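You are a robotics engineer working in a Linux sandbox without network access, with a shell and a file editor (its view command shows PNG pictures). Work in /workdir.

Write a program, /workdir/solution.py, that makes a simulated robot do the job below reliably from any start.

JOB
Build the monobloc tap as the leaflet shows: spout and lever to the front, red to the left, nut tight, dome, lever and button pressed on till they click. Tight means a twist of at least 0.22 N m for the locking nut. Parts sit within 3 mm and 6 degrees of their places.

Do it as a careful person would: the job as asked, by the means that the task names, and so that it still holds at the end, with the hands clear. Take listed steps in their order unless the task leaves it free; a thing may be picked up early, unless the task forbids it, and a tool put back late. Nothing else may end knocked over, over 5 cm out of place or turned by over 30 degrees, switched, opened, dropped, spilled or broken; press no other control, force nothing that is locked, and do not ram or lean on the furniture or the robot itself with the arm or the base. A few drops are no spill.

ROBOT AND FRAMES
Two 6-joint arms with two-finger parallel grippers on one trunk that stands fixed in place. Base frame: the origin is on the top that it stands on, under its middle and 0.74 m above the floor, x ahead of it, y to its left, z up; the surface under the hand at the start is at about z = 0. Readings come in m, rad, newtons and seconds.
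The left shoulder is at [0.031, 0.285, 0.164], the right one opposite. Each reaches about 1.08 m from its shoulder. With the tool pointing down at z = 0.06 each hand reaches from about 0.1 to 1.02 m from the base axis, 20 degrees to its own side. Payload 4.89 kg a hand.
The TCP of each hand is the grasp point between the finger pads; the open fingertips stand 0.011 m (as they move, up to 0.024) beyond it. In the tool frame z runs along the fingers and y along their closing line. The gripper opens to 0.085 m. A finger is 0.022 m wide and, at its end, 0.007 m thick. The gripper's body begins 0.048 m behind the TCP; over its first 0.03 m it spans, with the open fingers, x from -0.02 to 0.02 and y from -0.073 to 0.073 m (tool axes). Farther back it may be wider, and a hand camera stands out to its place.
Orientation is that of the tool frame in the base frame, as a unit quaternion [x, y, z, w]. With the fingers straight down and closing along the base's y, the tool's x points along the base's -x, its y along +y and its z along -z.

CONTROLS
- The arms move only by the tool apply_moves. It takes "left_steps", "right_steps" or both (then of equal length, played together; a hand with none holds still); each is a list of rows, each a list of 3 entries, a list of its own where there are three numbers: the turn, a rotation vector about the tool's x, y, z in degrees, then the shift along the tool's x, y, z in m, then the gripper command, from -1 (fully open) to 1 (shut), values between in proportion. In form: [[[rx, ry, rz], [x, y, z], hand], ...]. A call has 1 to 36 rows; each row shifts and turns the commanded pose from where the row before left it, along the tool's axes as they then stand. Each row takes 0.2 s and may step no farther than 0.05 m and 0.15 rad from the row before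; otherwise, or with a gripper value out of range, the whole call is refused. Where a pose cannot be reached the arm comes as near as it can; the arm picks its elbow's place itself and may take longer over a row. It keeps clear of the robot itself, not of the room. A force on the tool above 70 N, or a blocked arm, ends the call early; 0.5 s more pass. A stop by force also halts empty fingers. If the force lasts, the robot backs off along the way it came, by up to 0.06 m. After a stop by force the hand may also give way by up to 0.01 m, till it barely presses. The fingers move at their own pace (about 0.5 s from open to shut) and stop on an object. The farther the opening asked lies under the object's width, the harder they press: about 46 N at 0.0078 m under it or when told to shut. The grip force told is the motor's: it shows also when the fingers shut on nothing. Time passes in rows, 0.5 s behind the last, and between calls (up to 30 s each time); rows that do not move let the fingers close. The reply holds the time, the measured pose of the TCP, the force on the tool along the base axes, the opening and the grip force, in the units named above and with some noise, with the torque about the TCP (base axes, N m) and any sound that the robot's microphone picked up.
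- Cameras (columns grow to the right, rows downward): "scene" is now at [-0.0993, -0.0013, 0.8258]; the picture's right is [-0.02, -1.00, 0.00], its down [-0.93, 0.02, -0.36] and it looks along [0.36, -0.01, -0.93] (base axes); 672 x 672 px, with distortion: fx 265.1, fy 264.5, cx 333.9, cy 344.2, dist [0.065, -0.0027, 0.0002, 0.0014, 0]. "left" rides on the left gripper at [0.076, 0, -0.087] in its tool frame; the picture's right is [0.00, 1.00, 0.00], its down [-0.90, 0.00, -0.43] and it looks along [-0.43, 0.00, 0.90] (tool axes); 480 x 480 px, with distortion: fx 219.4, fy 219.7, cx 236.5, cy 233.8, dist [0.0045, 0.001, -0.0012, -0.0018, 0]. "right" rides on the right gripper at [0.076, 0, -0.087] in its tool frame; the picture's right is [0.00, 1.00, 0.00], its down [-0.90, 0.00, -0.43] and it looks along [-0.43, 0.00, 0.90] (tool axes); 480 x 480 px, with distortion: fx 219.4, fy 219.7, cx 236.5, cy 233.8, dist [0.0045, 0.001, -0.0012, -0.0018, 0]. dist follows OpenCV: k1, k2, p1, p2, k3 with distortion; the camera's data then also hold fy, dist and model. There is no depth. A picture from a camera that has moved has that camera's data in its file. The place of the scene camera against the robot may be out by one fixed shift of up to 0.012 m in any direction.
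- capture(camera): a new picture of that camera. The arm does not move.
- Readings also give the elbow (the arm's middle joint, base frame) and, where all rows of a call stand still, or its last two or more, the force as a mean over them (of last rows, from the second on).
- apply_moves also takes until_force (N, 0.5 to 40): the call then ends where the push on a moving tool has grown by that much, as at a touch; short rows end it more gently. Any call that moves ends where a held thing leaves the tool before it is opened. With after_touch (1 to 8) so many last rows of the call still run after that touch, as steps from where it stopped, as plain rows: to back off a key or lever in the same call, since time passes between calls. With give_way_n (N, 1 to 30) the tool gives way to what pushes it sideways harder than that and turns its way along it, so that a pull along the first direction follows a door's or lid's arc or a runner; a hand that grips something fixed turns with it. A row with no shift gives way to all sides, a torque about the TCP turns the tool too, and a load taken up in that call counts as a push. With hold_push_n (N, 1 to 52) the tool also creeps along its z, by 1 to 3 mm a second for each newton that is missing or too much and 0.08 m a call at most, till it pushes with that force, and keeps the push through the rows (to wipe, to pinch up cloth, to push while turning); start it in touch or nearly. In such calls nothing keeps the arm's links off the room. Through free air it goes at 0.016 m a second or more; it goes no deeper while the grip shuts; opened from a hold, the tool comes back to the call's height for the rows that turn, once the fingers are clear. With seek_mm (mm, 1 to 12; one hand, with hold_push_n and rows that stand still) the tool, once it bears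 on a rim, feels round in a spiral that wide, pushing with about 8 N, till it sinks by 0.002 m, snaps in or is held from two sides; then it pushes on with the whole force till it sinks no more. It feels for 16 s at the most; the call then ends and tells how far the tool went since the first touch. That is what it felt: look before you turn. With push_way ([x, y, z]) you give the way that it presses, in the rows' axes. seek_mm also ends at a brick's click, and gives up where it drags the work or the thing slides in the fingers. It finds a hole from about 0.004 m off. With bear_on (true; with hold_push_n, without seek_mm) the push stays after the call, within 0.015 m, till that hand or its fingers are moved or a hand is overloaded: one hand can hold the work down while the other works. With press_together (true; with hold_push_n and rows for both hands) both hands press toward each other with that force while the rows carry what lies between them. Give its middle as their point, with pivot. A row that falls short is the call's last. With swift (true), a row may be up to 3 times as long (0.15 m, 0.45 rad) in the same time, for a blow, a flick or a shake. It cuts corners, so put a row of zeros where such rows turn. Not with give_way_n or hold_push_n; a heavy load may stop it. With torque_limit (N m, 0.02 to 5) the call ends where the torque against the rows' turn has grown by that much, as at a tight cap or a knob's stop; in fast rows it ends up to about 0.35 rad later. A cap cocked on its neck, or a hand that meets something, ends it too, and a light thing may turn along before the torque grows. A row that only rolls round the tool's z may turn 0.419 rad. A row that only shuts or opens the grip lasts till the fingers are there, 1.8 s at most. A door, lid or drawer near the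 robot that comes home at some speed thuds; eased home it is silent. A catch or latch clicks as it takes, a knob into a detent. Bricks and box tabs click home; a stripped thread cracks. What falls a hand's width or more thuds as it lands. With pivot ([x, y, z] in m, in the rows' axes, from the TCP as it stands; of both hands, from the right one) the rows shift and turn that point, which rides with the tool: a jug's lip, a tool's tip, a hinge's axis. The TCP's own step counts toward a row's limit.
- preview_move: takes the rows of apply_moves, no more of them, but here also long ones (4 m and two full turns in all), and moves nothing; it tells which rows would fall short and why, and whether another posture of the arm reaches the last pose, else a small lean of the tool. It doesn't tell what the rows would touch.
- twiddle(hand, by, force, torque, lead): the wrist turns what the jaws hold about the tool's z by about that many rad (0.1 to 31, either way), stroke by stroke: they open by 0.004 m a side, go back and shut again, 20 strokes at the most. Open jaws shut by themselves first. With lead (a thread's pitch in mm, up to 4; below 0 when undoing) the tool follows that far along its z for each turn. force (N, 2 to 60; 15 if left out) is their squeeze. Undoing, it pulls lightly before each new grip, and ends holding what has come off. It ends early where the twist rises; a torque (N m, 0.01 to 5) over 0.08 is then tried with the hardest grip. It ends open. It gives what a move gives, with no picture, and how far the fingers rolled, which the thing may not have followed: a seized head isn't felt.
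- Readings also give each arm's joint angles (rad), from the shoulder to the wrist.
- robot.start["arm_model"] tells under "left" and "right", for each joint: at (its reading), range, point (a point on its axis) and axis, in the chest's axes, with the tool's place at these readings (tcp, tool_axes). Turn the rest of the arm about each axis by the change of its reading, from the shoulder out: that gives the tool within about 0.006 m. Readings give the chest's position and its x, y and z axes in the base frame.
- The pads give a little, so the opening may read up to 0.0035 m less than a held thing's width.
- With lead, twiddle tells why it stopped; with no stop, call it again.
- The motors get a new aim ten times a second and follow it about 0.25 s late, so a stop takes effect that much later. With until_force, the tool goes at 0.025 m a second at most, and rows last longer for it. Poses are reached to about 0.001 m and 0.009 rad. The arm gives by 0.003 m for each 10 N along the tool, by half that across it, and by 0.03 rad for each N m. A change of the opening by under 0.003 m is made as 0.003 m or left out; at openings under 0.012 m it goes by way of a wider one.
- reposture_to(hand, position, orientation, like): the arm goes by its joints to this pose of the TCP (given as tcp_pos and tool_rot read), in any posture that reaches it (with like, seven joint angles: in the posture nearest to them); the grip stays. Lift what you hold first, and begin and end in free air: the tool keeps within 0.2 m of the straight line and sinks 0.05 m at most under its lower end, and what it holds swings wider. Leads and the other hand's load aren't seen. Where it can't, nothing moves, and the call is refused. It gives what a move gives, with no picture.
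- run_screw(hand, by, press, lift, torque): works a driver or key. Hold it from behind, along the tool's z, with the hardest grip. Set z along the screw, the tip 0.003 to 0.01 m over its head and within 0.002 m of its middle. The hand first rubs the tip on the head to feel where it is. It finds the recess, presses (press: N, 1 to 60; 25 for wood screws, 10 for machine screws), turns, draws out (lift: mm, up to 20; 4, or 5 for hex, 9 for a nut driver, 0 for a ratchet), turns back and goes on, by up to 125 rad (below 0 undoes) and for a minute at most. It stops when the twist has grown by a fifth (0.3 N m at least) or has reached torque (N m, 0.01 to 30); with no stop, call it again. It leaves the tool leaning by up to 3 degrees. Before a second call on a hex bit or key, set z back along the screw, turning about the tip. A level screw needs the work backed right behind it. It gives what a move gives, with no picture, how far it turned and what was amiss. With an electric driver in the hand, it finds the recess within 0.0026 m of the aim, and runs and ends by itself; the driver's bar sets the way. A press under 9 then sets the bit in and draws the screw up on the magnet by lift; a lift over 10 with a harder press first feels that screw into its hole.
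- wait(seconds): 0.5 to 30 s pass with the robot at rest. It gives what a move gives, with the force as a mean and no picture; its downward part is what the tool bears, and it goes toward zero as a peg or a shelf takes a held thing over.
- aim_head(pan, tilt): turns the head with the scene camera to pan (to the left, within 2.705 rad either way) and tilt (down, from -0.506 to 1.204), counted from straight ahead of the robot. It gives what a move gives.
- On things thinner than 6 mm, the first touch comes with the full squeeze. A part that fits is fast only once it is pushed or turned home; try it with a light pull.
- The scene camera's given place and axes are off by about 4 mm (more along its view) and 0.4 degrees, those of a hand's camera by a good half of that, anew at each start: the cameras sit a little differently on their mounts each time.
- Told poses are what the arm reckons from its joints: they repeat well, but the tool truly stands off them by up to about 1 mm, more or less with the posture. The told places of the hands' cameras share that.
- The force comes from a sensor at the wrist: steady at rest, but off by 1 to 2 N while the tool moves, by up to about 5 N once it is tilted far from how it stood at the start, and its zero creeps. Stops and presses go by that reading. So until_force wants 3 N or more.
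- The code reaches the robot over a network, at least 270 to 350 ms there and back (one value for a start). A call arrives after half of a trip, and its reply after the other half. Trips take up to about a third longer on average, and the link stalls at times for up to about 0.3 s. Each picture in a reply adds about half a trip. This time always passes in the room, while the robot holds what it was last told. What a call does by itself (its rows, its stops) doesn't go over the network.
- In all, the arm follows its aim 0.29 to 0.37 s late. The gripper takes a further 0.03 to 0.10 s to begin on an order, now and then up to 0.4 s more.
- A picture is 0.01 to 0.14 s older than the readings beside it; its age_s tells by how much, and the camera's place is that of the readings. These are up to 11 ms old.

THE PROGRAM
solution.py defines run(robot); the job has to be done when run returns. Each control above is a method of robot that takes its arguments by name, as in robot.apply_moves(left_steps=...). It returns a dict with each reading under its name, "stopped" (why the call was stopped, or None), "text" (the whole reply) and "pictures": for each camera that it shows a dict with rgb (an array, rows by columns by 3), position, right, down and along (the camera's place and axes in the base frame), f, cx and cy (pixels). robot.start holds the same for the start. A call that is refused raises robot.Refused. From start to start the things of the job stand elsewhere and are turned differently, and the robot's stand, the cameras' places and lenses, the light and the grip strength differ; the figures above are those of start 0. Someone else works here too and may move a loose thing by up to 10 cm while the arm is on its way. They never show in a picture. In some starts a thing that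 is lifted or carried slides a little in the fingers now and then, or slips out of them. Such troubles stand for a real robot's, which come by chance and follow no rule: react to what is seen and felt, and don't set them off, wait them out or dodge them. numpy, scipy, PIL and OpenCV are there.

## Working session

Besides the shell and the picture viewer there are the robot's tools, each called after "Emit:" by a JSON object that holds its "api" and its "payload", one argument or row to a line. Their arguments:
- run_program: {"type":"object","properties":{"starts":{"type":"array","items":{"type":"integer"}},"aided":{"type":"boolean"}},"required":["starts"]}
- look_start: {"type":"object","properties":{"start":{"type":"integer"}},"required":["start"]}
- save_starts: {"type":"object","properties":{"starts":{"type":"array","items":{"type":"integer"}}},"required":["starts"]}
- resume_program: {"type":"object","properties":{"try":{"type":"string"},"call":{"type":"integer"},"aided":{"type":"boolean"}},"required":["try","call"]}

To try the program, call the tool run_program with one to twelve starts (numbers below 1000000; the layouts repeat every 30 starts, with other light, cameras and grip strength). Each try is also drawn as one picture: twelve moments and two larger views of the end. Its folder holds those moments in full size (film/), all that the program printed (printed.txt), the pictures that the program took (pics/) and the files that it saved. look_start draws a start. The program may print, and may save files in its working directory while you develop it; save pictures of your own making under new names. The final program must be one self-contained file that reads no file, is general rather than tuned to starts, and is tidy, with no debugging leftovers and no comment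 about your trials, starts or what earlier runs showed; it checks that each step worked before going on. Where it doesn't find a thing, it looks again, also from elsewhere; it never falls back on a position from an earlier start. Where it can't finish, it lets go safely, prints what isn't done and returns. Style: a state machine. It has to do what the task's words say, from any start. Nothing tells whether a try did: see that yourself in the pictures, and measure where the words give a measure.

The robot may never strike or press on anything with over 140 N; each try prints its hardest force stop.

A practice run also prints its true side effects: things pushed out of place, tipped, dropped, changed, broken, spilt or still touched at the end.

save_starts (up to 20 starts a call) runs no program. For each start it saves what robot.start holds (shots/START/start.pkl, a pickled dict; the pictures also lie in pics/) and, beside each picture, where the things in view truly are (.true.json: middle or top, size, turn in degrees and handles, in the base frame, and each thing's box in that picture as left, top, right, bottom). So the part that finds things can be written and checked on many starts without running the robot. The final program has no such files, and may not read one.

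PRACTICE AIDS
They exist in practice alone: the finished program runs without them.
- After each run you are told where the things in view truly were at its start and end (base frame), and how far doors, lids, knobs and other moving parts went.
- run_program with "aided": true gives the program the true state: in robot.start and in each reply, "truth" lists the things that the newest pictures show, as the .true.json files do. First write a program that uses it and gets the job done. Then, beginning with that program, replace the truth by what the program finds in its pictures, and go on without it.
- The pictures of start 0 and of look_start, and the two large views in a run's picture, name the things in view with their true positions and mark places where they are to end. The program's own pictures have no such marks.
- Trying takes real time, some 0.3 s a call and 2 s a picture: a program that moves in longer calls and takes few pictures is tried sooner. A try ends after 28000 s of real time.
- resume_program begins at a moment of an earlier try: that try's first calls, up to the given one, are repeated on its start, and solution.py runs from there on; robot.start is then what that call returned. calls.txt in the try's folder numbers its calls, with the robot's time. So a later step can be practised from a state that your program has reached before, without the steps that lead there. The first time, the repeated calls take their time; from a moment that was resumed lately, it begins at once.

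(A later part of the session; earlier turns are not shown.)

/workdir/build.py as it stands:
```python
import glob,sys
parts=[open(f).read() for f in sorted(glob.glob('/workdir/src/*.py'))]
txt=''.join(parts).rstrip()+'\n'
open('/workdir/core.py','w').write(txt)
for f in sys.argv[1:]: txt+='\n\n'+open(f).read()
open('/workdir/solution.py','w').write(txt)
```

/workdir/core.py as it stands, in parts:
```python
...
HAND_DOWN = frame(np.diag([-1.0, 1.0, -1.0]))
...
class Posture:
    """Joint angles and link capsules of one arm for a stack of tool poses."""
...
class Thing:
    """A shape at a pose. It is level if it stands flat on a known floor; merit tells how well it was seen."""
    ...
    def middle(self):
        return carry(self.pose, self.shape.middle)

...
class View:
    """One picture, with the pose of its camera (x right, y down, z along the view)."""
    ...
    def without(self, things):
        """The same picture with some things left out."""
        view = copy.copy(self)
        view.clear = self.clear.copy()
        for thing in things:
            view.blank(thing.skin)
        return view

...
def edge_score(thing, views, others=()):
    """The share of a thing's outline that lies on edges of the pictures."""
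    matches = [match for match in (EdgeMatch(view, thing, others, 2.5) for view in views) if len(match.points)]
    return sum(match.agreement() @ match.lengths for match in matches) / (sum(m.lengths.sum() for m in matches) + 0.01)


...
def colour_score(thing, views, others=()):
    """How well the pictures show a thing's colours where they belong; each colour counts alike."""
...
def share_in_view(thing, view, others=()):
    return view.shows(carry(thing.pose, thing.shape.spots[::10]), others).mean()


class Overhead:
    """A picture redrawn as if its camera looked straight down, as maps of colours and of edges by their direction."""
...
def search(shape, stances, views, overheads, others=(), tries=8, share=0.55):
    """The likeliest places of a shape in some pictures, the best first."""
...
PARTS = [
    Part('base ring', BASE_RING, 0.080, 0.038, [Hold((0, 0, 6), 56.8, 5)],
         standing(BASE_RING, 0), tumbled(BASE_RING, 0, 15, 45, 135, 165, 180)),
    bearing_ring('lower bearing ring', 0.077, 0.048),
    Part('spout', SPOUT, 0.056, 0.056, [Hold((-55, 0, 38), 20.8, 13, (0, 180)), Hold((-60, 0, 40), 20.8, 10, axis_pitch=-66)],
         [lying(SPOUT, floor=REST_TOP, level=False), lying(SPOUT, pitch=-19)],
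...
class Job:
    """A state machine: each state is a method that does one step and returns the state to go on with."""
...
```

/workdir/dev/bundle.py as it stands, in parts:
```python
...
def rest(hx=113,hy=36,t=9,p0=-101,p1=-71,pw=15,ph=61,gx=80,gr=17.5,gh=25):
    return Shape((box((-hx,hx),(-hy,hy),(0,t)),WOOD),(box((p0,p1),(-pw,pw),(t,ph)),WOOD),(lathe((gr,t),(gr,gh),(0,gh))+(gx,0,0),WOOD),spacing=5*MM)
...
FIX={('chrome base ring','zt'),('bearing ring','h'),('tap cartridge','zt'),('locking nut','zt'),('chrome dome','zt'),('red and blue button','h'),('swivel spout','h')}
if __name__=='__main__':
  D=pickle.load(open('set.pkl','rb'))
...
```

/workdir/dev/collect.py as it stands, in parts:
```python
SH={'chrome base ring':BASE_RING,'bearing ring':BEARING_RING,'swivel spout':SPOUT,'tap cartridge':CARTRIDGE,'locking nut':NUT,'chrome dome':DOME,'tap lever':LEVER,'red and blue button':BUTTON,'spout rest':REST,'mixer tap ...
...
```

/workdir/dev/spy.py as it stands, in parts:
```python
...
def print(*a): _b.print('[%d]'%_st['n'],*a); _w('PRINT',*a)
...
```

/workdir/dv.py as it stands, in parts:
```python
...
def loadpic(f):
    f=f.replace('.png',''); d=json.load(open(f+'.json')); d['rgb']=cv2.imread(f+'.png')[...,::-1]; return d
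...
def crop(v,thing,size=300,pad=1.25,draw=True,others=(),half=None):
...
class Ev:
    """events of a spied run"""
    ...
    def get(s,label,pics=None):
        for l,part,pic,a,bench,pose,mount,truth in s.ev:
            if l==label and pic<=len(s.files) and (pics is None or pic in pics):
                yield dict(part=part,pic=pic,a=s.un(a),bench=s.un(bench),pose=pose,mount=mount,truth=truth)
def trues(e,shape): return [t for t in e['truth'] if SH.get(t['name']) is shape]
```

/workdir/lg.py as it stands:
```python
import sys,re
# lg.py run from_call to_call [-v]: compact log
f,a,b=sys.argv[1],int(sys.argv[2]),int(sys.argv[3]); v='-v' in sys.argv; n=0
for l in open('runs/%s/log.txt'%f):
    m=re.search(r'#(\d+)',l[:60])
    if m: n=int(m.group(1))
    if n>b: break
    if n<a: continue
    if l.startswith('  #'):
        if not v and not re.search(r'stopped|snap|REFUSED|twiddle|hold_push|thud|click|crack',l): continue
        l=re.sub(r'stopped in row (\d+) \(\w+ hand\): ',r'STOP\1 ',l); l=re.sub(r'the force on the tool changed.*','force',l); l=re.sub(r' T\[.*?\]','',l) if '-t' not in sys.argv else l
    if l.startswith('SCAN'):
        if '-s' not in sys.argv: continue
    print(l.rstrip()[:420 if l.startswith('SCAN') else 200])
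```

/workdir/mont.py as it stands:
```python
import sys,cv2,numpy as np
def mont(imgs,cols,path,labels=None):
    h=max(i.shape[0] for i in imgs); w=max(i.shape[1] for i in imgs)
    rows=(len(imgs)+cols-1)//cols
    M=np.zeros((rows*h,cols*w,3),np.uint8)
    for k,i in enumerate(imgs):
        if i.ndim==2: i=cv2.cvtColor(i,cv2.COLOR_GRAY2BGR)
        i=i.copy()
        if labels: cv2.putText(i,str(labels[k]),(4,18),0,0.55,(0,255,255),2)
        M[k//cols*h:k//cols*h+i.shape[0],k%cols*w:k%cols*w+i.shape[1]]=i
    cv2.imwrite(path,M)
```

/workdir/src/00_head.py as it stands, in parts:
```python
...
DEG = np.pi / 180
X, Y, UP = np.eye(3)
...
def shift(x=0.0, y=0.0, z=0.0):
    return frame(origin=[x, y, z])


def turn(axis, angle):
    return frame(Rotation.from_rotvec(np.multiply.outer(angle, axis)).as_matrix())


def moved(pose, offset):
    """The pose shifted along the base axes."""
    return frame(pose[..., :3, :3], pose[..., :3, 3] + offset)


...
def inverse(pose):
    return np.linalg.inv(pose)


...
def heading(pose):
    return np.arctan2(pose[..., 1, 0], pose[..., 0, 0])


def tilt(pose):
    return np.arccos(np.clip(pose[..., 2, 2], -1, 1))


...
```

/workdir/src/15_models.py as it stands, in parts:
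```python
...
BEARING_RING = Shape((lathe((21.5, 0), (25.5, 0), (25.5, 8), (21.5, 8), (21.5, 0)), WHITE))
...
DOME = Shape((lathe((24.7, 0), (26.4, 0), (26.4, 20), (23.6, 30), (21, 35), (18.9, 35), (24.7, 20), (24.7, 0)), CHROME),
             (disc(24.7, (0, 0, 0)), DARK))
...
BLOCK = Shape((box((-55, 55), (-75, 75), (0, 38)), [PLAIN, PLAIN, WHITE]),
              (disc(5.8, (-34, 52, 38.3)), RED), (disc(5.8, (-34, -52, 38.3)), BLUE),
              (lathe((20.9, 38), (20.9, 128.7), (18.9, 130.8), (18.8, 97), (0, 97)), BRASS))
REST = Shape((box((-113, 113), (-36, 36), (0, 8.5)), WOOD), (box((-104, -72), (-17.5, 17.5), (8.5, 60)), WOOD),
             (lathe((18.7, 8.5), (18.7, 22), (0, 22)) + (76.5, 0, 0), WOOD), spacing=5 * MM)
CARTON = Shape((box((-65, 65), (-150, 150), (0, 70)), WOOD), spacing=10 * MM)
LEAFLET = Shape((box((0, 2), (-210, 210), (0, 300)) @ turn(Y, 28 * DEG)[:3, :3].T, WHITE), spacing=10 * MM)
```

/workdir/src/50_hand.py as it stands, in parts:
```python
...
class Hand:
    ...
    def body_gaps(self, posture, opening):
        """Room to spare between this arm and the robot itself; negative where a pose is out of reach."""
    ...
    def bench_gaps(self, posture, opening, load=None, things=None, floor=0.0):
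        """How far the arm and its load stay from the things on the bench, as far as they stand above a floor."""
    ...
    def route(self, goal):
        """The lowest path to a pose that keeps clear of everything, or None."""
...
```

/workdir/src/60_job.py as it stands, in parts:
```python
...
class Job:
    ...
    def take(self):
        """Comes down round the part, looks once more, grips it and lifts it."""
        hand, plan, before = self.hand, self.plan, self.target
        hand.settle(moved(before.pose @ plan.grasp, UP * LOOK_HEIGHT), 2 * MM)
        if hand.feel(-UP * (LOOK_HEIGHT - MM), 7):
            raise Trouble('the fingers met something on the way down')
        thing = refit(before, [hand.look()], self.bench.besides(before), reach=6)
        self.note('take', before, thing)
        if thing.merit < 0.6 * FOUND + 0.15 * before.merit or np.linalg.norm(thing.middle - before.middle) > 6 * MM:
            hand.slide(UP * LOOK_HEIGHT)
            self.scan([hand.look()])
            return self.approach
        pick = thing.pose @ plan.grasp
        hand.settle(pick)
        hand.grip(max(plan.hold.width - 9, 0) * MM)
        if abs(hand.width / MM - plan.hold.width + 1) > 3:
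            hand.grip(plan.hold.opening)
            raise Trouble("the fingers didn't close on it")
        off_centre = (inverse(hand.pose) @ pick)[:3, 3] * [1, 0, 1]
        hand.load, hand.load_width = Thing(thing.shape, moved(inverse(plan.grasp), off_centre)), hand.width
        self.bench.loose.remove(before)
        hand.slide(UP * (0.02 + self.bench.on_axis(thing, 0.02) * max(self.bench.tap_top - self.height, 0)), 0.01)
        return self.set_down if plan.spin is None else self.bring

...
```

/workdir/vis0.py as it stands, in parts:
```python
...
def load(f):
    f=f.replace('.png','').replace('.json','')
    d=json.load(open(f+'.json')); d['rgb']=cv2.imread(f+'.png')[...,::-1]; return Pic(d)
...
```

```bash
cd /workdir && python3 lg.py 020_start3 190 400 | cut -c1-190
```

```text
== bring dome #195 cpu40
  #196 t539  l23  -> 372.6 193.4 193.4 F[-0.2, -0.2, -0.2] w43.7 thud STOP15 the held thing left the tool; the commanded pose is now the
PRINT dome: it slipped out of the fingers
== recover dome #196 cpu40
== locate dome #197 cpu40
== approach dome #203 cpu43
== take dome #205 cpu52
TAKE dome(377.1 99.4 18.0 y-176.7 t179.9 m0.41) dome(376.8 100.4 18.5 y-176.7 t180.0 m0.27) TRUE(378 101 18 y-92 t180)
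== set_down dome #213 cpu52
INSPECT pic51 dome(340.4 269.9 50.0 y-67.8 t60.2 m0.00) dome(336.1 267.0 39.2 y-67.2 t63.4 m0.50) True TRUE(339 270 51 y25 t60)
INSPECT pic52 dome(339.6 270.4 50.9 y-67.9 t60.0 m0.00) dome(346.0 273.9 62.5 y-68.0 t60.2 m0.46) True TRUE(344 274 62 y24 t57)
INSPECT pic53 dome(369.6 300.2 48.3 y-63.0 t79.9 m0.00) dome(365.1 297.4 34.6 y-64.9 t73.4 m0.45) True TRUE(368 300 48 y27 t76)
  #220 t596  l5 {'until_force': 4} -> 382.9 307.8 38.6 F[0.1, -0.5, 0.9] w52.9  STOP5 force
== locate dome #223 cpu59
== approach dome #229 cpu61
== take dome #231 cpu70
TAKE dome(323.3 283.6 17.9 y179.7 t180.0 m0.40) dome(323.4 285.2 18.0 y176.5 t180.0 m0.19) TRUE(324 282 18 y38 t180)
== approach dome #236 cpu70
== take dome #238 cpu78
TAKE dome(323.3 281.0 18.2 y179.7 t179.9 m0.34) dome(323.9 280.8 18.6 y-178.8 t179.9 m0.21) TRUE(324 282 18 y38 t180)
== approach dome #243 cpu78
== take dome #245 cpu86
TAKE dome(323.3 281.2 18.3 y-175.9 t179.9 m0.36) dome(323.1 279.4 18.7 y178.7 t179.8 m0.19) TRUE(324 282 18 y38 t180)
== approach dome #252 cpu86
== take dome #254 cpu94
TAKE dome(323.4 281.4 18.4 y-173.2 t179.8 m0.36) dome(323.6 279.4 18.6 y180.0 t179.8 m0.19) TRUE(324 282 18 y38 t180)
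== approach dome #261 cpu94
== take dome #263 cpu103
TAKE dome(323.2 281.4 18.5 y-166.7 t179.8 m0.33) dome(322.7 279.2 18.9 y-162.1 t179.7 m0.22) TRUE(324 282 18 y38 t180)
== set_down dome #269 cpu103
INSPECT pic72 dome(339.6 269.8 50.7 y-76.0 t60.0 m0.00) dome(338.2 269.3 48.3 y-74.5 t62.8 m0.51) False TRUE(340 270 54 y-127 t60)
== locate dome #275 cpu105
== approach dome #281 cpu108
== take dome #283 cpu116
TAKE dome(294.1 232.7 17.9 y-179.5 t179.9 m0.36) dome(295.9 234.6 17.9 y-178.4 t179.9 m0.16) TRUE(295 234 18 y-176 t180)
== approach dome #288 cpu117
== take dome #290 cpu126
TAKE dome(293.9 232.5 18.2 y175.4 t179.8 m0.37) dome(295.7 233.6 18.7 y178.4 t179.9 m0.21) TRUE(295 234 18 y-176 t180)
== approach dome #297 cpu126
== take dome #300 cpu135
TAKE dome(294.4 234.6 18.4 y174.6 t179.8 m0.38) dome(294.0 234.1 19.1 y174.2 t179.8 m0.35) TRUE(295 234 18 y-176 t180)
== set_down dome #308 cpu135
INSPECT pic85 dome(340.0 270.3 50.1 y-153.6 t60.2 m0.00) dome(340.4 270.7 50.3 y-155.9 t63.2 m0.50) False TRUE(340 270 51 y55 t60)
  #311 t838  l5 {'until_force': 4} -> 339.9 289.1 35.5 F[-1.8, 0.4, 0.7] w52.9  STOP5 force
== locate dome #314 cpu138
== approach dome #322 cpu140
== take dome #324 cpu149
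TAKE dome(329.5 209.6 17.8 y179.9 t180.0 m0.38) dome(328.4 206.4 17.8 y-179.6 t180.0 m0.14) TRUE(330 211 18 y144 t180)
== approach dome #328 cpu150
== take dome #330 cpu158
TAKE dome(329.5 209.7 17.9 y174.3 t180.0 m0.36) dome(330.2 210.7 17.8 y174.0 t179.9 m0.16) TRUE(330 211 18 y144 t180)
== approach dome #337 cpu159
== take dome #339 cpu167
TAKE dome(329.5 209.4 18.0 y172.1 t179.9 m0.37) dome(329.1 210.2 18.5 y172.1 t180.0 m0.21) TRUE(330 211 18 y144 t180)
== approach dome #343 cpu167
== take dome #345 cpu176
TAKE dome(329.7 212.1 18.3 y173.9 t179.9 m0.43) dome(329.1 213.2 18.9 y174.2 t179.8 m0.34) TRUE(330 211 18 y144 t180)
== set_down dome #352 cpu176
INSPECT pic101 dome(340.1 269.5 50.6 y-164.1 t60.3 m0.00) dome(339.6 266.4 67.7 y-163.4 t58.4 m0.40) True TRUE(340 254 56 y83 t78)
INSPECT pic102 dome(339.9 269.8 48.5 y124.8 t80.5 m0.00) dome(334.0 266.5 34.9 y114.8 t100.3 m0.40) True TRUE(334 266 33 y37 t100)
INSPECT pic103 dome(369.6 300.4 46.1 y115.6 t99.9 m0.00) dome(368.9 299.9 41.2 y115.6 t101.4 m0.41) True TRUE(369 299 44 y37 t100)
  #359 t967  l5 {'until_force': 4} -> 397.3 315.9 38.7 F[0.0, -0.6, -0.7] w52.9  STOP5 force
== locate dome #362 cpu182
== approach dome #368 cpu184
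== take dome #370 cpu186
TAKE dome(385.0 284.4 27.2 y119.0 t90.1 m0.45 L) dome(383.6 283.5 26.9 y101.8 t93.3 m0.30 L) TRUE(384 284 27 y31 t90)
== set_down dome #377 cpu186
INSPECT pic110 dome(371.3 269.5 37.8 y-89.9 t0.2 m0.00) dome(371.3 268.3 39.8 y-89.9 t2.7 m0.47) True TRUE(371 268 40 y22 t3)
INSPECT pic111 dome(370.3 270.3 38.2 y-90.0 t0.3 m0.00) dome(370.2 270.6 38.1 y-90.0 t0.2 m0.46) False TRUE(370 270 38 y22 t0)
  #384 t1010  l5 {'until_force': 4} -> 370.4 282.0 22.8 F[-1.5, 0.1, 0.6] w52.9  STOP5 force
== approach dome #387 cpu188
== take dome #389 cpu188
TAKE dome(370.0 269.9 17.5 y-0.4 t0.0 m0.52) dome(371.1 270.2 17.6 y-2.2 t0.0 m0.54) TRUE(370 270 18 y22 t0)
== bring dome #395 cpu188
INSPECT pic115 dome(279.7 14.0 203.5 y-34.8 t0.2 m0.00) dome(279.7 13.7 204.0 y-34.6 t0.3 m0.36) False TRUE(279 14 204 y-11 t0)
== insert dome #398 cpu189
  #399 t1043  l16 {'until_force': 5} -> 280.4 14.7 144.1 F[0.4, -0.7, 1.7] w52.9  STOP16 force
FELT True 0.1158 TRUE(279 14 204 y-11 t0)
```

```bash
cd /workdir && sed -i "s/self.note('take', before, thing)/self.note('take', before, thing, view)/; s/thing = refit(before, \[hand.look()\], self.bench.besides(before), reach=6)/view = hand.look()\n        thing = refit(before, [view], self.bench.besides(before), reach=6)/" src/60_job.py && python3 build.py dev/spy.py && cat >> dv.py <<'E'
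def takeview(E_,e,op):
    if len(e['a'])>2: return e['a'][2]
    p=loadpic(E_.files[e['pic']-1]); v=View(p,e['mount'],op); v.n=e['pic']; return v
def truething(e,shape,near,like=None):
    t=min(trues(e,shape),key=lambda t:np.linalg.norm(np.array(t['centre'])-near),default=None); return t
E
cat > /tmp/a.py <<'E'
from dv import *
ims=[];L=[]
E_=Ev('020_start0')
e=[e for e in E_.get('take') if e['part']=='button'][0]; v=takeview(E_,e,.032); print(tilt(e['pose'])/DEG, share_in_view(e['a'][0],v)); ims+=[crop(v,e['a'][0],360,pad=6)];L+=['button']
E_=Ev('020_start3')
T=[e for e in E_.get('take') if e['part']=='dome']
for e in (T[1],T[2],T[9]):
    v=takeview(E_,e,.0667); ims+=[crop(v,e['a'][1],360)]; L+=['take %d'%e['pic']]; print(edge_score(e['a'][1],[v]),colour_score(e['a'][1],[v]))
for e in E_.get('inspect',[51,52,101,102]):
    ims+=[crop(e['a'][0],e['a'][1],360)]; L+=['held %d'%e['pic']]
for e in E_.get('scan',[47,48,49,56]):
    t=[x for x in e['a'][1] if x.shape is DOME]
    if t: ims+=[crop(e['a'][0][-1],t[0],360)]; L+=['scan %d'%e['pic']]
mont(ims,4,'v/a.png',L)
E
./py /tmp/a.py
```

```text
150.02007007840254 1.0
0.5371793253739042 0.9285769945008295
0.4559327172260208 0.4604759403122678
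0.4553384393882831 0.28057310612856756
```

View /workdir/v/a.png

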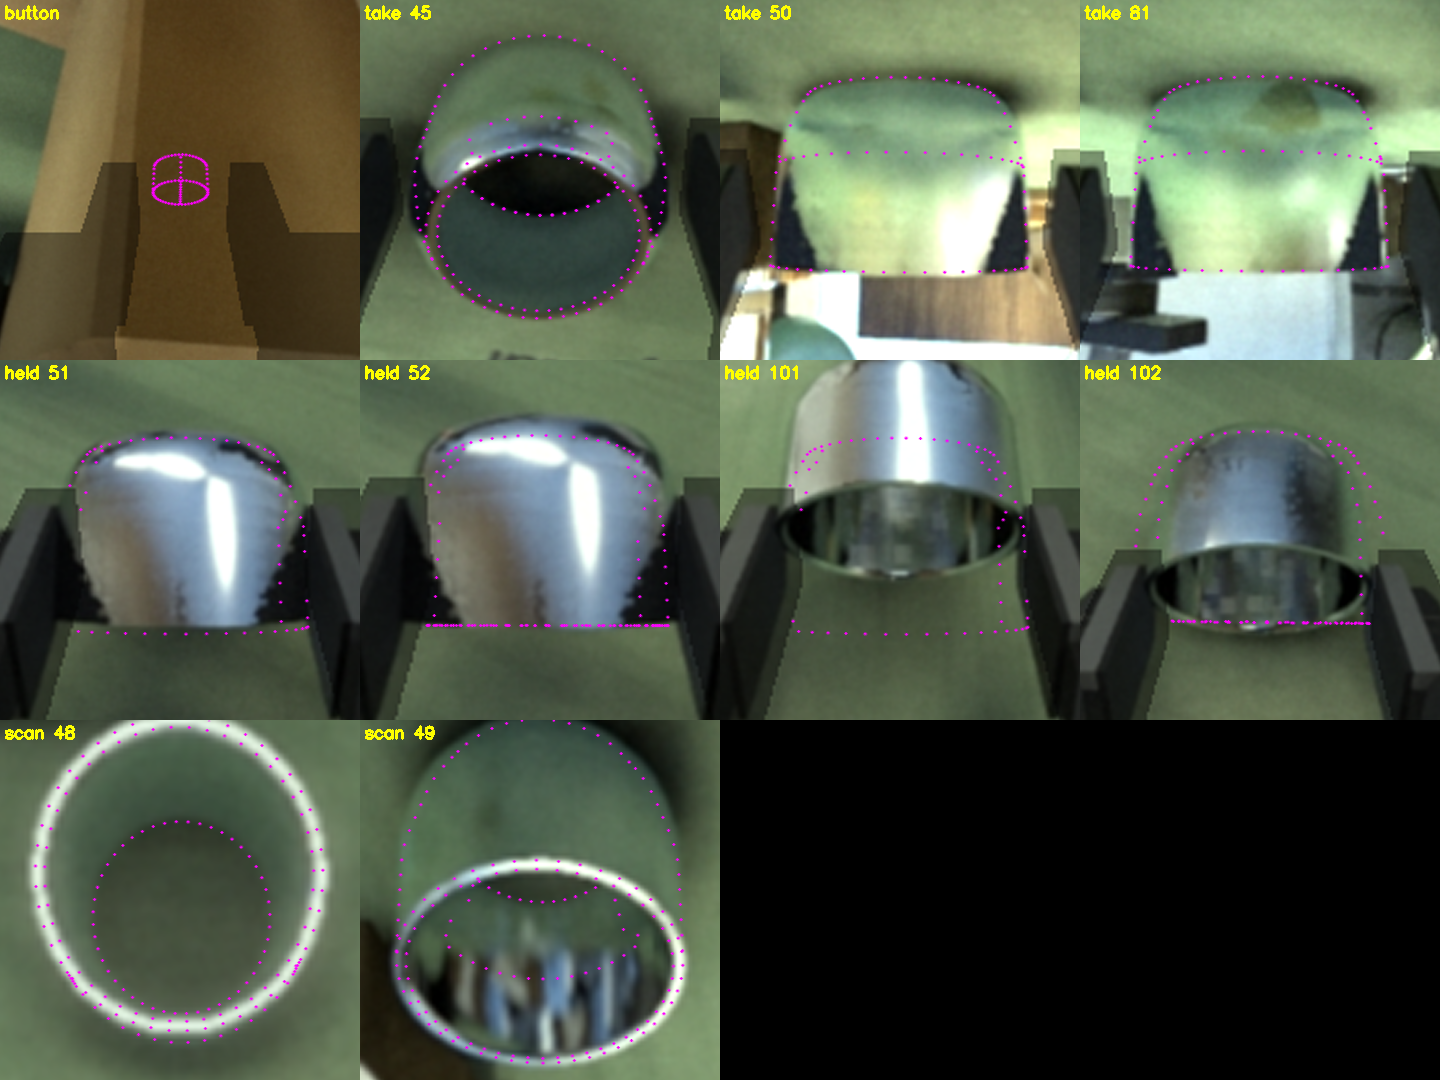

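```bash
cd /workdir && python3 lg.py 020_start5 225 282 | cut -c1-190; echo; python3 lg.py 020_start6 22 45 | cut -c1-190; echo; python3 lg.py 020_start0 60 135 | cut -c1-190
```

```text
== examine lever #225 cpu41
EXAMINE pic54 lever(345.2 -36.1 168.0 y1.2 t0.1 m0.64) 0.1503 TRUE(344 -35 169 y1 t0)
== press lever #227 cpu41
  #230 t632  r10 {'until_force': 5} -> 380.1 -35.4 201.5 F[-0.8, -0.6, 0.6] w16.3  STOP9 force
TOUCHED True 0.0022 TRUE(344 -35 169 y1 t0)
  #231 t635  r8 {'hold_push_n': 25} -> 380.2 -35.1 201.1 F[-5.2, -4.2, 24.3] w16.8
PRESSED 25 0.0018  TRUE(344 -35 169 y1 t0)
  #232 t637  r8 {'hold_push_n': 38} -> 380.5 -34.3 200.0 F[-8.1, -2.5, 38.3] w14.0 snap
PRESSED 38 0.0007 snap TRUE(344 -35 169 y1 t0)
== approach button #233 cpu41
== take button #235 cpu41
TAKE button(512.3 -324.6 4.5 y160.1 t0.0 m0.61) button(512.3 -324.7 4.5 y161.1 t0.0 m0.38) TRUE(512 -324 5 y162 t0)
== bring button #242 cpu41
INSPECT pic57 button(381.5 -34.1 208.3 y-0.2 t0.3 m0.00) button(382.1 -34.3 208.0 y-0.0 t2.1 m0.45) False TRUE(382 -35 208 y0 t0)
== insert button #245 cpu42
  #246 t671  r7 {'until_force': 5} -> 379.4 -35.5 204.6 F[-3.5, 1.2, -1.4] w17.7  STOP7 force
FELT True 0.1788 TRUE(382 -35 208 y0 t0)
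== examine button #248 cpu42
EXAMINE pic58 button(380.3 -35.2 181.7 y-4.2 t0.1 m0.55) 0.1772 TRUE(380 -35 182 y-5 t0)
== take_off button #250 cpu42
PRINT button: it sits wrongly and is taken off again
== approach button #250 cpu42
== take button #252 cpu42
TAKE button(380.2 -35.2 181.7 y-4.4 t0.1 m0.60) button(381.0 -35.3 181.7 y-5.4 t0.1 m0.40) TRUE(380 -35 182 y-5 t0)
== bring button #258 cpu42
INSPECT pic61 button(380.1 -36.3 209.6 y-0.3 t0.3 m0.00) button(379.9 -36.9 208.9 y-0.3 t3.6 m0.48) False TRUE(379 -37 210 y-1 t1)
== insert button #261 cpu43
  #262 t696  r7 {'until_force': 5} -> 380.0 -35.1 203.0 F[-0.6, 1.0, 0.9] w17.7  STOP7 force
FELT True 0.1771 TRUE(379 -37 210 y-1 t1)
== examine button #264 cpu43
EXAMINE pic62 button(380.5 -35.4 181.7 y0.4 t0.1 m0.55) 0.1772 TRUE(380 -35 182 y0 t0)
== press button #266 cpu43
  #269 t708  r10 {'until_force': 5} -> 380.2 -35.1 210.3 F[-0.8, -0.1, 1.0] w0.0  STOP10 force
TOUCHED True 0.0017 TRUE(380 -35 182 y0 t0)
  #270 t710  r8 {'hold_push_n': 25} -> 380.5 -35.0 208.4 F[-4.7, -3.4, 23.9] w0.0 snap
PRESSED 25 -0.0002 snap TRUE(380 -35 182 y0 t0)
== align  #271 cpu43
SPOUT pic63 spout(316.7 -70.7 101.5 y30.2 t0.1 m0.43)
== align  #279 cpu44
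SPOUT pic64 spout(301.7 -36.5 101.6 y0.9 t0.1 m0.49)
== finish  #281 cpu45
PRINT The tap is built.

CALIBRATED block(380.0 -135.1 65.8 y0.2 t0.1 m0.72) 0.8176 TRUE(487 -154 5 y142 t0)
== approach base ring #24 cpu17
== take base ring #27 cpu17
  #29 t88  r22 {'until_force': 7} -> 489.5 -154.0 26.2 F[-0.4, 0.2, 2.4] w71.3  STOP22 force
PRINT base ring: the fingers met something on the way down
== recover base ring #29 cpu17
== locate base ring #30 cpu17
== approach base ring #36 cpu20
== take base ring #38 cpu20
TAKE base(478.1 -203.8 5.0 y-0.0 t0.0 m0.51) base(478.1 -204.6 5.1 y-0.3 t0.0 m0.53) TRUE(476 -205 5 y141 t0)
== bring base ring #43 cpu20
INSPECT pic17 base(380.8 -133.8 155.6 y20.2 t0.3 m0.00) base(380.1 -134.0 157.1 y20.2 t1.9 m0.73) False TRUE(379 -135 156 y161 t0)

== take spout #62 cpu20
TAKE spout(331.6 -344.0 51.3 y0.9 t3.4 m0.60 L) spout(331.4 -343.2 51.0 y0.3 t3.6 m0.61 L) TRUE(330 -343 56 y0 t0)
== bring spout #69 cpu20
  #70 t190  r36  -> 344.6 -289.6 109.4 F[-0.4, -1.1, -0.3] w11.2  STOP14 the held thing left the tool; the commanded pose is now th
PRINT spout: it slipped out of the fingers
== recover spout #70 cpu20
== locate spout #71 cpu20
== approach spout #77 cpu28
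== take spout #79 cpu29
TAKE spout(328.6 -337.1 27.3 y82.2 t19.3 m0.59 L) spout(328.0 -338.0 29.0 y81.6 t17.9 m0.53 L) TRUE(328 -339 28 y82 t19)
== bring spout #87 cpu29
INSPECT pic27 spout(306.3 -134.0 196.4 y-0.0 t0.6 m0.00) spout(306.7 -133.9 195.4 y0.4 t1.2 m0.61) False TRUE(305 -134 196 y0 t1)
== insert spout #93 cpu30
  #94 t245  r21 {'until_force': 5} -> 325.3 -135.2 178.7 F[-3.0, -1.9, -4.3] w20.8  STOP7 force
FELT True 0.1293 TRUE(305 -134 196 y0 t1)
  #95 t254  r3 {'hold_push_n': 8, 'seek_mm': 5} -> 324.9 -135.3 106.7 F[-0.7, 1.8, 4.7] w20.8
SOUGHT 0.0580 TRUE(305 -134 196 y0 t1)
== examine spout #97 cpu30
EXAMINE pic28 spout(304.5 -133.9 101.9 y-0.6 t0.3 m0.59) 0.0572 TRUE(303 -135 102 y0 t1)
== approach upper bearing ring #99 cpu30
== take upper bearing ring #102 cpu31
TAKE ring(136.4 89.7 4.4 y-0.4 t0.0 m0.69) ring(136.5 89.6 4.5 y-0.9 t0.1 m0.55) TRUE(137 90 4 y135 t0) TRUE(380 -135 52 y-69 t0)
== bring upper bearing ring #107 cpu31
  #108 t287  l20  -> 271.5 -33.1 168.1 F[-0.7, 0.2, 0.2] w41.9 thud STOP14 the held thing left the tool; the commanded pose is now the
PRINT upper bearing ring: it slipped out of the fingers
== recover upper bearing ring #108 cpu31
== locate upper bearing ring #109 cpu31
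== approach upper bearing ring #115 cpu35
== take upper bearing ring #118 cpu35
TAKE ring(234.7 -11.3 3.0 y47.3 t9.6 m0.80 L) ring(234.7 -11.9 4.1 y47.2 t1.0 m0.47 L) TRUE(233 -13 4 y143 t0) TRUE(380 -135 52 y-69 t0)
== bring upper bearing ring #127 cpu36
INSPECT pic36 ring(379.9 -136.0 155.9 y34.9 t0.3 m0.00) ring(379.8 -135.9 155.8 y34.9 t0.8 m0.50) False TRUE(378 -137 156 y130 t1) TRUE(380 -135 52 y-69 t0)
== insert upper bearing ring #131 cpu36
  #132 t341  r11 {'until_force': 5} -> 380.8 -134.6 141.0 F[0.7, 0.2, -1.0] w50.9  STOP9 force
FELT True 0.1189 TRUE(378 -137 156 y130 t1) TRUE(380 -135 52 y-69 t0)
  #133 t361  r3 {'hold_push_n': 8, 'seek_mm': 5} -> 381.9 -132.4 126.4 F[1.6, -29.4, 6.6] w50.4
SOUGHT 0.1044 TRUE(378 -137 156 y130 t1) TRUE(380 -135 52 y-69 t0)
== examine upper bearing ring #135 cpu36
```

```bash
cd /workdir && cat > dev/stats.py <<'E'
import sys,re,glob
# stats.py RUNPREFIX LABEL: one line per event of that label
for f in sorted(glob.glob('/workdir/runs/%s*/log.txt'%sys.argv[1])):
    part=''; out=[]
    for l in open(f):
        if l.startswith('=='): part=' '.join(l.split('#')[0].split()[2:])
        if l.startswith(sys.argv[2]):
            l=re.sub(r' TRUE\(.*','',l.strip()[len(sys.argv[2]):])
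            if sys.argv[2]=='EXAMINE': m=re.search(r'\(\S+ \S+ \S+ y(\S+) t(\S+) m([\d.]+).*\) (\S+)',l); l='y%s m%s h%s'%(m.group(1),m.group(3),m.group(4))
            out.append(part[:3]+part[-1:]+':'+l.replace('True ','').strip())
    print(f.split('/')[-2],' | '.join(out))
E
for l in FELT SOUGHT TOUCHED PRESSED EXAMINE; do echo $l; python3 dev/stats.py 020 $l; done
```

```text
FELT
020_start0 basg:0.1300 | lowg:0.1259 | spot:0.1293 | uppg:0.1189 | care:0.1034 | loct:0.1265 | dome:0.1170 | levr:0.1638
020_start1 basg:False 0.0800 | lowg:0.1280 | spot:0.1274 | uppg:0.1064 | care:0.0999 | loct:0.1258 | dome:0.1155 | levr:0.1629 | butn:0.1768
020_start2 basg:0.1275 | basg:False 0.0802 | lowg:False 0.0768 | spot:0.0565 | uppg:0.1063 | care:0.0992 | loct:0.1257 | dome:0.1156 | levr:0.1635 | butn:0.1758
020_start3 basg:False 0.0797 | lowg:0.1278 | spot:0.0558 | uppg:0.1285 | care:0.1004 | loct:0.1258 | dome:0.1158 | levr:0.1635 | butn:0.1794
020_start5 basg:0.1278 | lowg:False 0.0776 | spot:0.1279 | uppg:0.1150 | care:0.1001 | loct:0.1281 | dome:0.1159 | levr:0.1637 | butn:0.1788 | butn:0.1771
020_start6 basg:0.1153 | lowg:0.1037 | spot:0.1296 | uppg:0.1273 | care:0.1000 | loct:0.1261 | dome:0.1161 | levr:0.1637 | butn:0.1798
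SOUGHT
020_start0 basg:0.0686 | lowg:0.0685 | spot:0.0580 | uppg:0.1044 | care:0.1039 | levr:0.1512
020_start1 lowg:0.0696 | spot:0.0561 | levr:0.1510
020_start2 basg:0.1234 | levr:0.1513
020_start3 lowg:0.0696 | uppg:0.1048 | levr:0.1514 | butn:0.1777
020_start5 basg:0.0652 | spot:0.0545 | uppg:0.1061 | loct:0.1253 | levr:0.1508
020_start6 basg:0.0658 | lowg:0.0696 | spot:0.0573 | uppg:0.1060 | levr:0.1511 | butn:0.1787
TOUCHED
020_start0 care:-0.0003 | loct:-0.0002 | dome:0.0007 | levr:0.0019
020_start1 care:0.0001 | loct:0.0002 | dome:0.0012 | levr:0.0022 | butn:0.0016
020_start2 care:0.0001 | loct:0.0006 | dome:0.0010 | levr:0.0024 | butn:0.0017
020_start3 care:0.0001 | loct:0.0005 | dome:0.0013 | levr:0.0022 | butn:0.0016
020_start5 care:0.0002 | loct:0.0004 | dome:0.0014 | levr:0.0022 | butn:0.0017
020_start6 care:0.0004 | loct:0.0001 | dome:0.0012 | levr:0.0030 | butn:0.0022
PRESSED
020_start0 dome:25 -0.0003 snap | levr:25 0.0009 snap
020_start1 dome:25 0.0002 snap | levr:25 0.0018 | levr:38 0.0005 snap | butn:25 0.0002 snap
020_start2 dome:25 -0.0003 snap | levr:25 0.0020 | levr:38 0.0008 snap | butn:25 0.0011 | butn:38 0.0001 snap
020_start3 dome:25 -0.0001 snap | levr:25 0.0018 | levr:38 0.0008 snap | butn:25 0.0000 snap
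020_start5 dome:25 -0.0000 snap | levr:25 0.0018 | levr:38 0.0007 snap | butn:25 -0.0002 snap
020_start6 dome:25 -0.0002 snap | levr:25 0.0025 | levr:38 0.0015 snap | butn:25 0.0007 snap
EXAMINE
020_start0 basg:y-36.2 m0.55 h0.0392 | lowg:y-5.8 m0.60 h0.0492 | spot:y-0.6 m0.59 h0.0572 | uppg:y32.9 m0.49 h0.1072 | care:y1.2 m0.61 h0.1011 | loct:y-5.4 m0.48 h0.1267 | dome:y-20.6 m0.54 h0.1173 | levr:y0.6 m0.52 h0.1528
020_start1 basg:y-35.3 m0.59 h0.0375 | lowg:y-11.1 m0.61 h0.0475 | spot:y-2.3 m0.58 h0.0556 | uppg:y-4.7 m0.57 h0.1055 | care:y-0.7 m0.65 h0.1009 | loct:y-5.1 m0.54 h0.1265 | dome:y-50.4 m0.63 h0.1171 | levr:y-0.3 m0.57 h0.1511 | butn:y-0.4 m0.53 h0.1781
020_start2 basg:y49.9 m0.38 h0.0378 | lowg:y-19.5 m0.59 h0.0478 | spot:y0.3 m0.68 h0.0558 | uppg:y25.4 m0.56 h0.1058 | care:y0.6 m0.67 h0.0996 | loct:y-64.6 m0.56 h0.1253 | dome:y-34.3 m0.68 h0.1173 | levr:y-1.0 m0.60 h0.1498 | butn:y0.8 m0.51 h0.1768
020_start3 basg:y-34.7 m0.56 h0.0388 | lowg:y-36.2 m0.60 h0.0488 | spot:y1.1 m0.64 h0.0568 | uppg:y18.3 m0.55 h0.1082 | care:y-0.3 m0.67 h0.1005 | loct:y-65.0 m0.58 h0.1263 | dome:y-35.3 m0.64 h0.1168 | levr:y-0.1 m0.61 h0.1523 | butn:y-0.4 m0.54 h0.1792
020_start5 basg:y-20.8 m0.52 h0.0382 | lowg:y-19.8 m0.63 h0.0482 | spot:y2.9 m0.63 h0.0577 | uppg:y23.9 m0.52 h0.1062 | care:y-0.7 m0.67 h0.1000 | loct:y-64.9 m0.50 h0.1271 | dome:y-50.4 m0.61 h0.1162 | levr:y1.2 m0.64 h0.1503 | butn:y-4.2 m0.55 h0.1772 | butn:y0.4 m0.55 h0.1772
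020_start6 basg:y20.0 m0.53 h0.0473 | lowg:y4.3 m0.60 h0.0484 | spot:y1.0 m0.67 h0.0564 | uppg:y-34.7 m0.56 h0.1063 | care:y0.2 m0.68 h0.1016 | loct:y-5.2 m0.63 h0.1259 | dome:y-34.8 m0.67 h0.1179 | levr:y1.0 m0.66 h0.1533 | butn:y0.1 m0.62 h0.1789
```

```bash
cd /workdir && cat dev/tplan.py | head -40; python3 lg.py 020_start0 208 222 -v | cut -c1-150; python3 lg.py 020_start0 208 210 -s | grep SCAN
```

```text
import sys; sys.path.insert(0,'/workdir')
from dv import *
class R:
    def __init__(s,st): s.start=st
    def preview_move(s,**k): return {}
D=pickle.load(open('set2.pkl','rb'))
for run,d in D.items():
    st=pickle.load(open('shots/%s/start.pkl'%run.split('start')[1],'rb'))
    job=Job(R(st)); O=objs(d)
    job.bench.fixtures=[o for k,o in O if o.shape in(BLOCK,LEAFLET,CARTON,REST)]
    job.bench.loose=[o for k,o in O if o.shape not in(BLOCK,LEAFLET,CARTON,REST)]
    for h in job.hands:
        h.tap=d['block']; h.rest=h.aim=h.pose=moved(HAND_DOWN,[0.36,h.side*0.56,0.36])
    s=run[9:]
    while job.todo:
        t=job.target; t0=time.time()
        if t:
            p=choose_plan(job.hands,job.part,t)
            s+=' | %s %s'%(job.part.name.split()[-1][:4],'NONE' if p is None else '%s%s %.0f/%.0f'%(p.hand.name[0],'' if p.spin is not None else ' MOVE',heading(t.pose@p.grasp@HAND_DOWN)/DEG,180-tilt(t.pose@p.grasp)/DEG))+(' %.1fs'%(time.time()-t0) if time.time()-t0>1 else '')
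            job.bench.loose.remove(t)
        job.bench.built.append(Thing(job.part.shape,moved(d['block'],UP*job.part.seat))); job.todo.pop(0)
    print(s)
== approach dome #208 cpu41
  #209 t605  l4  -> 574.3 182.3 138.2 F[-1.0, 0.2, 0.2] w67.2
== take dome #210 cpu42
  #211 t607  l1  -> 572.9 182.6 138.1 F[-0.5, 0.0, 0.3] w67.2
  #212 t608  l1  -> 572.9 182.4 138.2 F[-0.8, 0.2, 0.2] w67.2
  #213 t610  l1  -> 573.0 182.5 138.2 F[-0.4, 0.2, 0.5] w67.2
  #214 t615  l22 {'until_force': 7} -> 573.3 182.3 28.7 F[-0.3, 0.3, 0.7] w67.2
TAKE dome(573.0 182.4 17.5 y-2.2 t0.0 m0.38) dome(573.5 181.4 17.7 y-1.9 t0.1 m0.36) TRUE(573 183 18 y-84 t0)
  #216 t617  l1  -> 573.3 181.4 28.7 F[0.0, 0.2, 0.7] w67.2
  #217 t619  l2  -> 573.2 181.3 28.7 F[-0.4, 0.6, 1.1] w52.5
  #218 t621  l3  -> 573.4 181.0 48.4 F[-0.2, -0.1, -0.6] w52.5
== bring dome #218 cpu42
PRINT dome: the left arm has no free way
== recover dome #218 cpu42
  #219 t624  l8  -> 572.7 181.7 239.8 F[-0.1, 0.2, -0.6] w52.5
== set_down dome #219 cpu42
  #220 t627  l9  -> 519.3 210.0 47.2 F[-0.1, 0.0, 0.3] w52.5
INSPECT pic52 dome(519.5 209.9 36.2 y15.0 t0.2 m0.00) dome(518.7 210.1 36.0 y14.9 t0.5 m0.40) False TRUE(518 211 36 y-67 t0)
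  #222 t631  l5 {'until_force': 4} -> 519.6 209.9 28.6 F[-0.5, 0.3, 1.6] w52.5  STOP5 force
SCAN [pic50] [lever(458.2 -456.6 17.7 y24.4 t0.0 m0.60) button(174.5 -374.5 4.6 y28.9 t0.0 m0.49) dome(573.0 182.4 17.5 y-2.2 t0.0 m0.38)] 0.2000 TRUE(573 183 18 y-84 t0)
```

```bash
cd /workdir && cat >> dv.py <<'E'
class FakeRobot:
    def __init__(s,st): s.start=st
    def preview_move(s,**k): return {}
def fakejob(e,side):
    """a Job in the state of an event"""
    job=Job(FakeRobot(pickle.load(open('/workdir/shots/0/start.pkl','rb'))))
    B=e['bench']; job.bench.fixtures=[o for o in B if o.shape in(BLOCK,LEAFLET,CARTON,REST)]
    n=[p.name for p in PARTS].index(e['part']); rest=[o for o in B if o not in job.bench.fixtures]
    job.bench.built,job.bench.loose,job.todo=rest[:n],rest[n:],PARTS[n:]
    for h in job.hands:
        h.tap=B[0].pose; h.rest=h.aim=h.pose=moved(HAND_DOWN,[0.36,h.side*0.56,0.36])
    job.hand=job.hands[side!='l']; job.hand.aim=job.hand.pose=e['pose']; job.hand.mount=e['mount']
    return job
E
cat > /tmp/a.py <<'E'
from dv import *
E_=Ev('020_start0'); e=list(E_.get('take',[51]))[0]; job=fakejob(e,'l'); h=job.hand
t=e['a'][1]; job.bench.loose=[x for x in job.bench.loose if x.shape is not DOME]
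h.load=Thing(DOME,inverse(h.pose)@t.pose); h.width=.0525; h.aim=moved(h.aim,UP*.02)
print('yaw',heading(h.aim@HAND_DOWN)/DEG, Posture(1,h.aim).roll)
for z in np.arange(0,.45,.04):
    p=Posture(1,moved(h.aim,UP*z)); print(round(z,2),h.bench_gaps(p,h.width,h.load).round(3),h.body_gaps(p,h.width).round(3))
for spin in (-20,-35):
  goal=moved(h.tap,UP*.186)@turn(UP,spin*DEG)@HAND_DOWN@shift(z=-.028)
  for z in np.arange(0,.25,.04):
    p=Posture(1,moved(goal,UP*z)); print('goal',round(z,2),h.bench_gaps(p,h.width,h.load).round(3),h.body_gaps(p,h.width).round(3))
  print(h.route(goal) is not None)
E
./py /tmp/a.py
```

```text
yaw -46.41260274562428 [-0.61497465]
0.0 [0.022] [0.065]
0.04 [0.023] [0.065]
0.08 [0.016] [0.065]
0.12 [0.018] [0.065]
0.16 [0.039] [0.065]
0.2 [0.047] [0.065]
0.24 [0.052] [0.065]
0.28 [0.065] [0.065]
0.32 [0.093] [0.065]
0.36 [0.413] [0.065]
0.4 [0.453] [0.065]
0.44 [0.493] [0.065]
goal 0.0 [0.02] [0.065]
goal 0.04 [0.06] [0.065]
goal 0.08 [0.1] [0.065]
goal 0.12 [0.34] [0.065]
goal 0.16 [0.38] [0.065]
goal 0.2 [0.42] [0.065]
goal 0.24 [0.46] [0.065]
False
goal 0.0 [0.02] [0.065]
goal 0.04 [0.06] [0.065]
goal 0.08 [0.1] [0.065]
goal 0.12 [0.34] [0.065]
goal 0.16 [0.38] [0.065]
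goal 0.2 [0.42] [0.065]
goal 0.24 [0.46] [0.065]
False
```

```bash
cd /workdir && cat > dev/tfalse.py <<'E'
# true vs false merits of search over all stances, on scan pictures of spied runs
from dv import *
import multiprocessing as mp, collections
def work(job):
    run,pic=job
    E_=Ev(run); e=list(E_.get('scan',[pic]))[-1]; V=e['a'][0]; j=fakejob(e,'l'); solid=j.bench.fixtures+j.bench.built
    O=[Overhead(v.without([t for t in solid if t.shape in(LEAFLET,CARTON)])) for v in V]; out=[]
    for part in {p.shape:p for p in PARTS}.values():
        for k,st in enumerate(part.stances+part.odd_stances):
            for t in search(part.shape,[st],V,O,solid,tries=3):
                near=min(e['truth'],key=lambda x:np.linalg.norm(np.array(x['centre'])-t.middle),default=None)
                d=np.linalg.norm(np.array(near['centre'])-t.middle) if near else 1
                same=d<.02 and SH.get(near['name']) is part.shape
                dt=abs(tilt(t.pose)/DEG-near.get('tilt',0)) if same else 0
                if part.shape is BEARING_RING: dt=min(dt,abs(180-dt))
                kind='true' if same and d<.006 and dt<10 else 'self' if same else 'part' if d<.06 and near['name'] in SH and SH[near['name']] not in(REST,CARTON,LEAFLET) else 'else'
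                out.append((run,pic,part.name,k,kind,t.merit,edge_score(t,V,solid),t.pose,float(np.linalg.norm(t.middle-V[0].eye))))
    return out
if __name__=='__main__':
    jobs=[]
    for run in sorted(os.path.basename(r) for p in sys.argv[1:] for r in glob.glob('runs/%s*'%p)):
        pics=sorted({ev[2] for ev in pickle.load(open('runs/%s/events.pkl'%run,'rb')) if ev[0]=='scan' and len(ev[3][0])<=2})
        jobs+=[(run,p) for p in pics[:26]]
    cv2.setNumThreads(1)
    with mp.Pool(2) as P: R=[x for o in P.map(work,jobs) for x in o]
    pickle.dump(R,open('/tmp/false.pkl','wb'))
    G=collections.defaultdict(list)
    for r in R: G[r[2],r[3],r[4]].append(r[5])
    for n,k in sorted({(r[2],r[3]) for r in R}):
        T=G[n,k,'true']
        print('%-18s %d'%(n,k),'true n%d '%len(T)+(str(np.percentile(T,[5,25,50]).round(2)) if T else ''),*['%s %s'%(c,np.sort(G[n,k,c])[::-1][:3].round(2)) for c in('self','part','else')])
E
export OMP_NUM_THREADS=1 OPENBLAS_NUM_THREADS=1; time ./py dev/tfalse.py 020
```

```text
base ring          0 true n9 [0.5  0.53 0.54] self [] part [0.54 0.51 0.5 ] else [0.49 0.44 0.33]
base ring          1 true n0  self [] part [0.37 0.32 0.28] else [0.6  0.55 0.54]
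base ring          2 true n0  self [0.47 0.43 0.43] part [0.43 0.41 0.41] else [0.58 0.56 0.55]
base ring          3 true n12 [0.5  0.53 0.59] self [0.54 0.54 0.52] part [0.58 0.58 0.57] else [0.68 0.68 0.67]
base ring          4 true n0  self [0.38 0.36 0.29] part [0.48 0.44 0.44] else [0.56 0.56 0.54]
base ring          5 true n0  self [0.46 0.41 0.4 ] part [0.5  0.49 0.46] else [0.52 0.51 0.51]
base ring          6 true n0  self [0.57 0.57 0.56] part [0.57 0.57 0.56] else [0.7  0.66 0.65]
base ring          7 true n0  self [0.54 0.53 0.5 ] part [0.5  0.43 0.41] else [0.46 0.35 0.33]
button             0 true n96 [0.51 0.57 0.6 ] self [0.21] part [0.27 0.21 0.2 ] else []
button             1 true n0  self [] part [0.35 0.35 0.34] else [0.28 0.26 0.18]
button             2 true n0  self [0.64 0.63 0.61] part [0.26 0.25 0.21] else []
button             3 true n0  self [0.48 0.47 0.47] part [0.39 0.37 0.35] else [0.11 0.1 ]
button             4 true n0  self [0.52 0.52 0.52] part [0.18 0.18 0.18] else []
cartridge          0 true n63 [0.43 0.49 0.54] self [] part [0.19 0.19 0.18] else []
cartridge          1 true n0  self [] part [0.22 0.22 0.2 ] else [0.15 0.14 0.13]
cartridge          2 true n0  self [0.56 0.56 0.56] part [0.19 0.18 0.17] else []
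cartridge          3 true n0  self [0.28 0.14] part [0.27 0.26 0.26] else [0.15 0.14 0.09]
dome               0 true n24 [0.34 0.38 0.49] self [0.27 0.23 0.23] part [0.38 0.37 0.34] else [0.49 0.46 0.46]
dome               1 true n0  self [] part [0.41 0.4  0.37] else [0.57 0.55 0.48]
dome               2 true n0  self [0.66 0.55 0.51] part [0.42 0.39 0.37] else [0.41 0.41 0.41]
dome               3 true n0  self [0.5  0.49 0.48] part [0.43 0.41 0.33] else [0.47 0.46 0.46]
dome               4 true n15 [0.35 0.35 0.36] self [0.28 0.27 0.23] part [0.46 0.36 0.29] else [0.57 0.57 0.48]
lever              0 true n13 [0.51 0.59 0.62] self [0.35 0.31 0.25] part [0.43 0.42 0.41] else [0.47 0.46 0.45]
lever              1 true n0  self [0.68 0.63 0.58] part [0.41 0.4  0.4 ] else [0.45 0.44 0.42]
lever              2 true n0  self [0.62 0.53 0.53] part [0.46 0.41 0.4 ] else [0.47 0.46 0.45]
lever              3 true n0  self [0.43 0.38 0.26] part [0.49 0.47 0.46] else [0.58 0.55 0.54]
lever              4 true n0  self [0.39 0.35 0.33] part [0.54 0.5  0.5 ] else [0.61 0.57 0.56]
locking nut        0 true n71 [0.52 0.62 0.67] self [0.21 0.15 0.14] part [] else []
locking nut        1 true n0  self [] part [0.3  0.3  0.29] else [0.22 0.22 0.22]
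locking nut        2 true n0  self [0.67 0.66 0.65] part [0.14 0.14] else []
locking nut        3 true n0  self [0.49 0.48 0.48] part [0.26 0.24 0.23] else [0.17 0.15 0.14]
locking nut        4 true n0  self [0.46 0.43 0.43] part [0.24 0.2  0.18] else [0.01 0.01 0.01]
locking nut        5 true n0  self [0.45 0.45 0.45] part [] else []
spout              0 true n6 [0.61 0.61 0.62] self [0.58 0.5  0.48] part [0.52 0.47 0.45] else [0.48 0.47 0.43]
spout              1 true n10 [0.51 0.53 0.54] self [0.45 0.44 0.4 ] part [0.54 0.37 0.36] else [0.67 0.61 0.6 ]
spout              2 true n0  self [0.32 0.32 0.29] part [0.36 0.33 0.24] else [0.45 0.42 0.39]
spout              3 true n0  self [0.32 0.3  0.3 ] part [0.32 0.3  0.29] else [0.42 0.4  0.4 ]
upper bearing ring 0 true n26 [0.53 0.63 0.69] self [] part [0.47 0.41 0.34] else [0.28 0.18 0.18]
upper bearing ring 1 true n0  self [] part [0.4  0.33 0.28] else [0.48 0.45 0.37]
upper bearing ring 2 true n0  self [0.71 0.65 0.65] part [0.36 0.35 0.35] else [0.37 0.36 0.34]
upper bearing ring 3 true n32 [0.58 0.67 0.71] self [0.87 0.87 0.87] part [0.52 0.52 0.46] else [0.39 0.38 0.34]
upper bearing ring 4 true n0  self [0.7 0.7 0.7] part [0.38 0.38 0.37] else [0.69 0.65 0.43]
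upper bearing ring 5 true n0  self [] part [0.64 0.63 0.62] else [0.68 0.66 0.62]
real	5m15.142s
user	10m11.622s
sys	0m2.776s
```

```bash
cd /workdir && cat > /tmp/a.py <<'E'
from dv import *
R=pickle.load(open('/tmp/false.pkl','rb')); ims=[];L=[];seen=set(); EV={}
P={p.name:p for p in PARTS}
for r in sorted([r for r in R if r[4] in('else',)],key=lambda r:-r[5]):
    key=(r[0],r[2],tuple((r[7][:2,3]/.08).round()))
    if key in seen: continue
    seen.add(key); E_=EV.setdefault(r[0],Ev(r[0])); e=list(E_.get('scan',[r[1]]))[-1]
    t=Thing(P[r[2]].shape,r[7]); v=max(e['a'][0],key=lambda v:share_in_view(t,v))
    ims.append(crop(v,t,208,pad=1.8)); L.append('%s%d %.2f %d,%d'%(r[2][:4],r[3],r[5],t.middle[0]*100,t.middle[1]*100))
    if len(ims)>=42: break
mont(ims,7,'v/a.png',L)
E
./py /tmp/a.py
```

```text
(no output)
```

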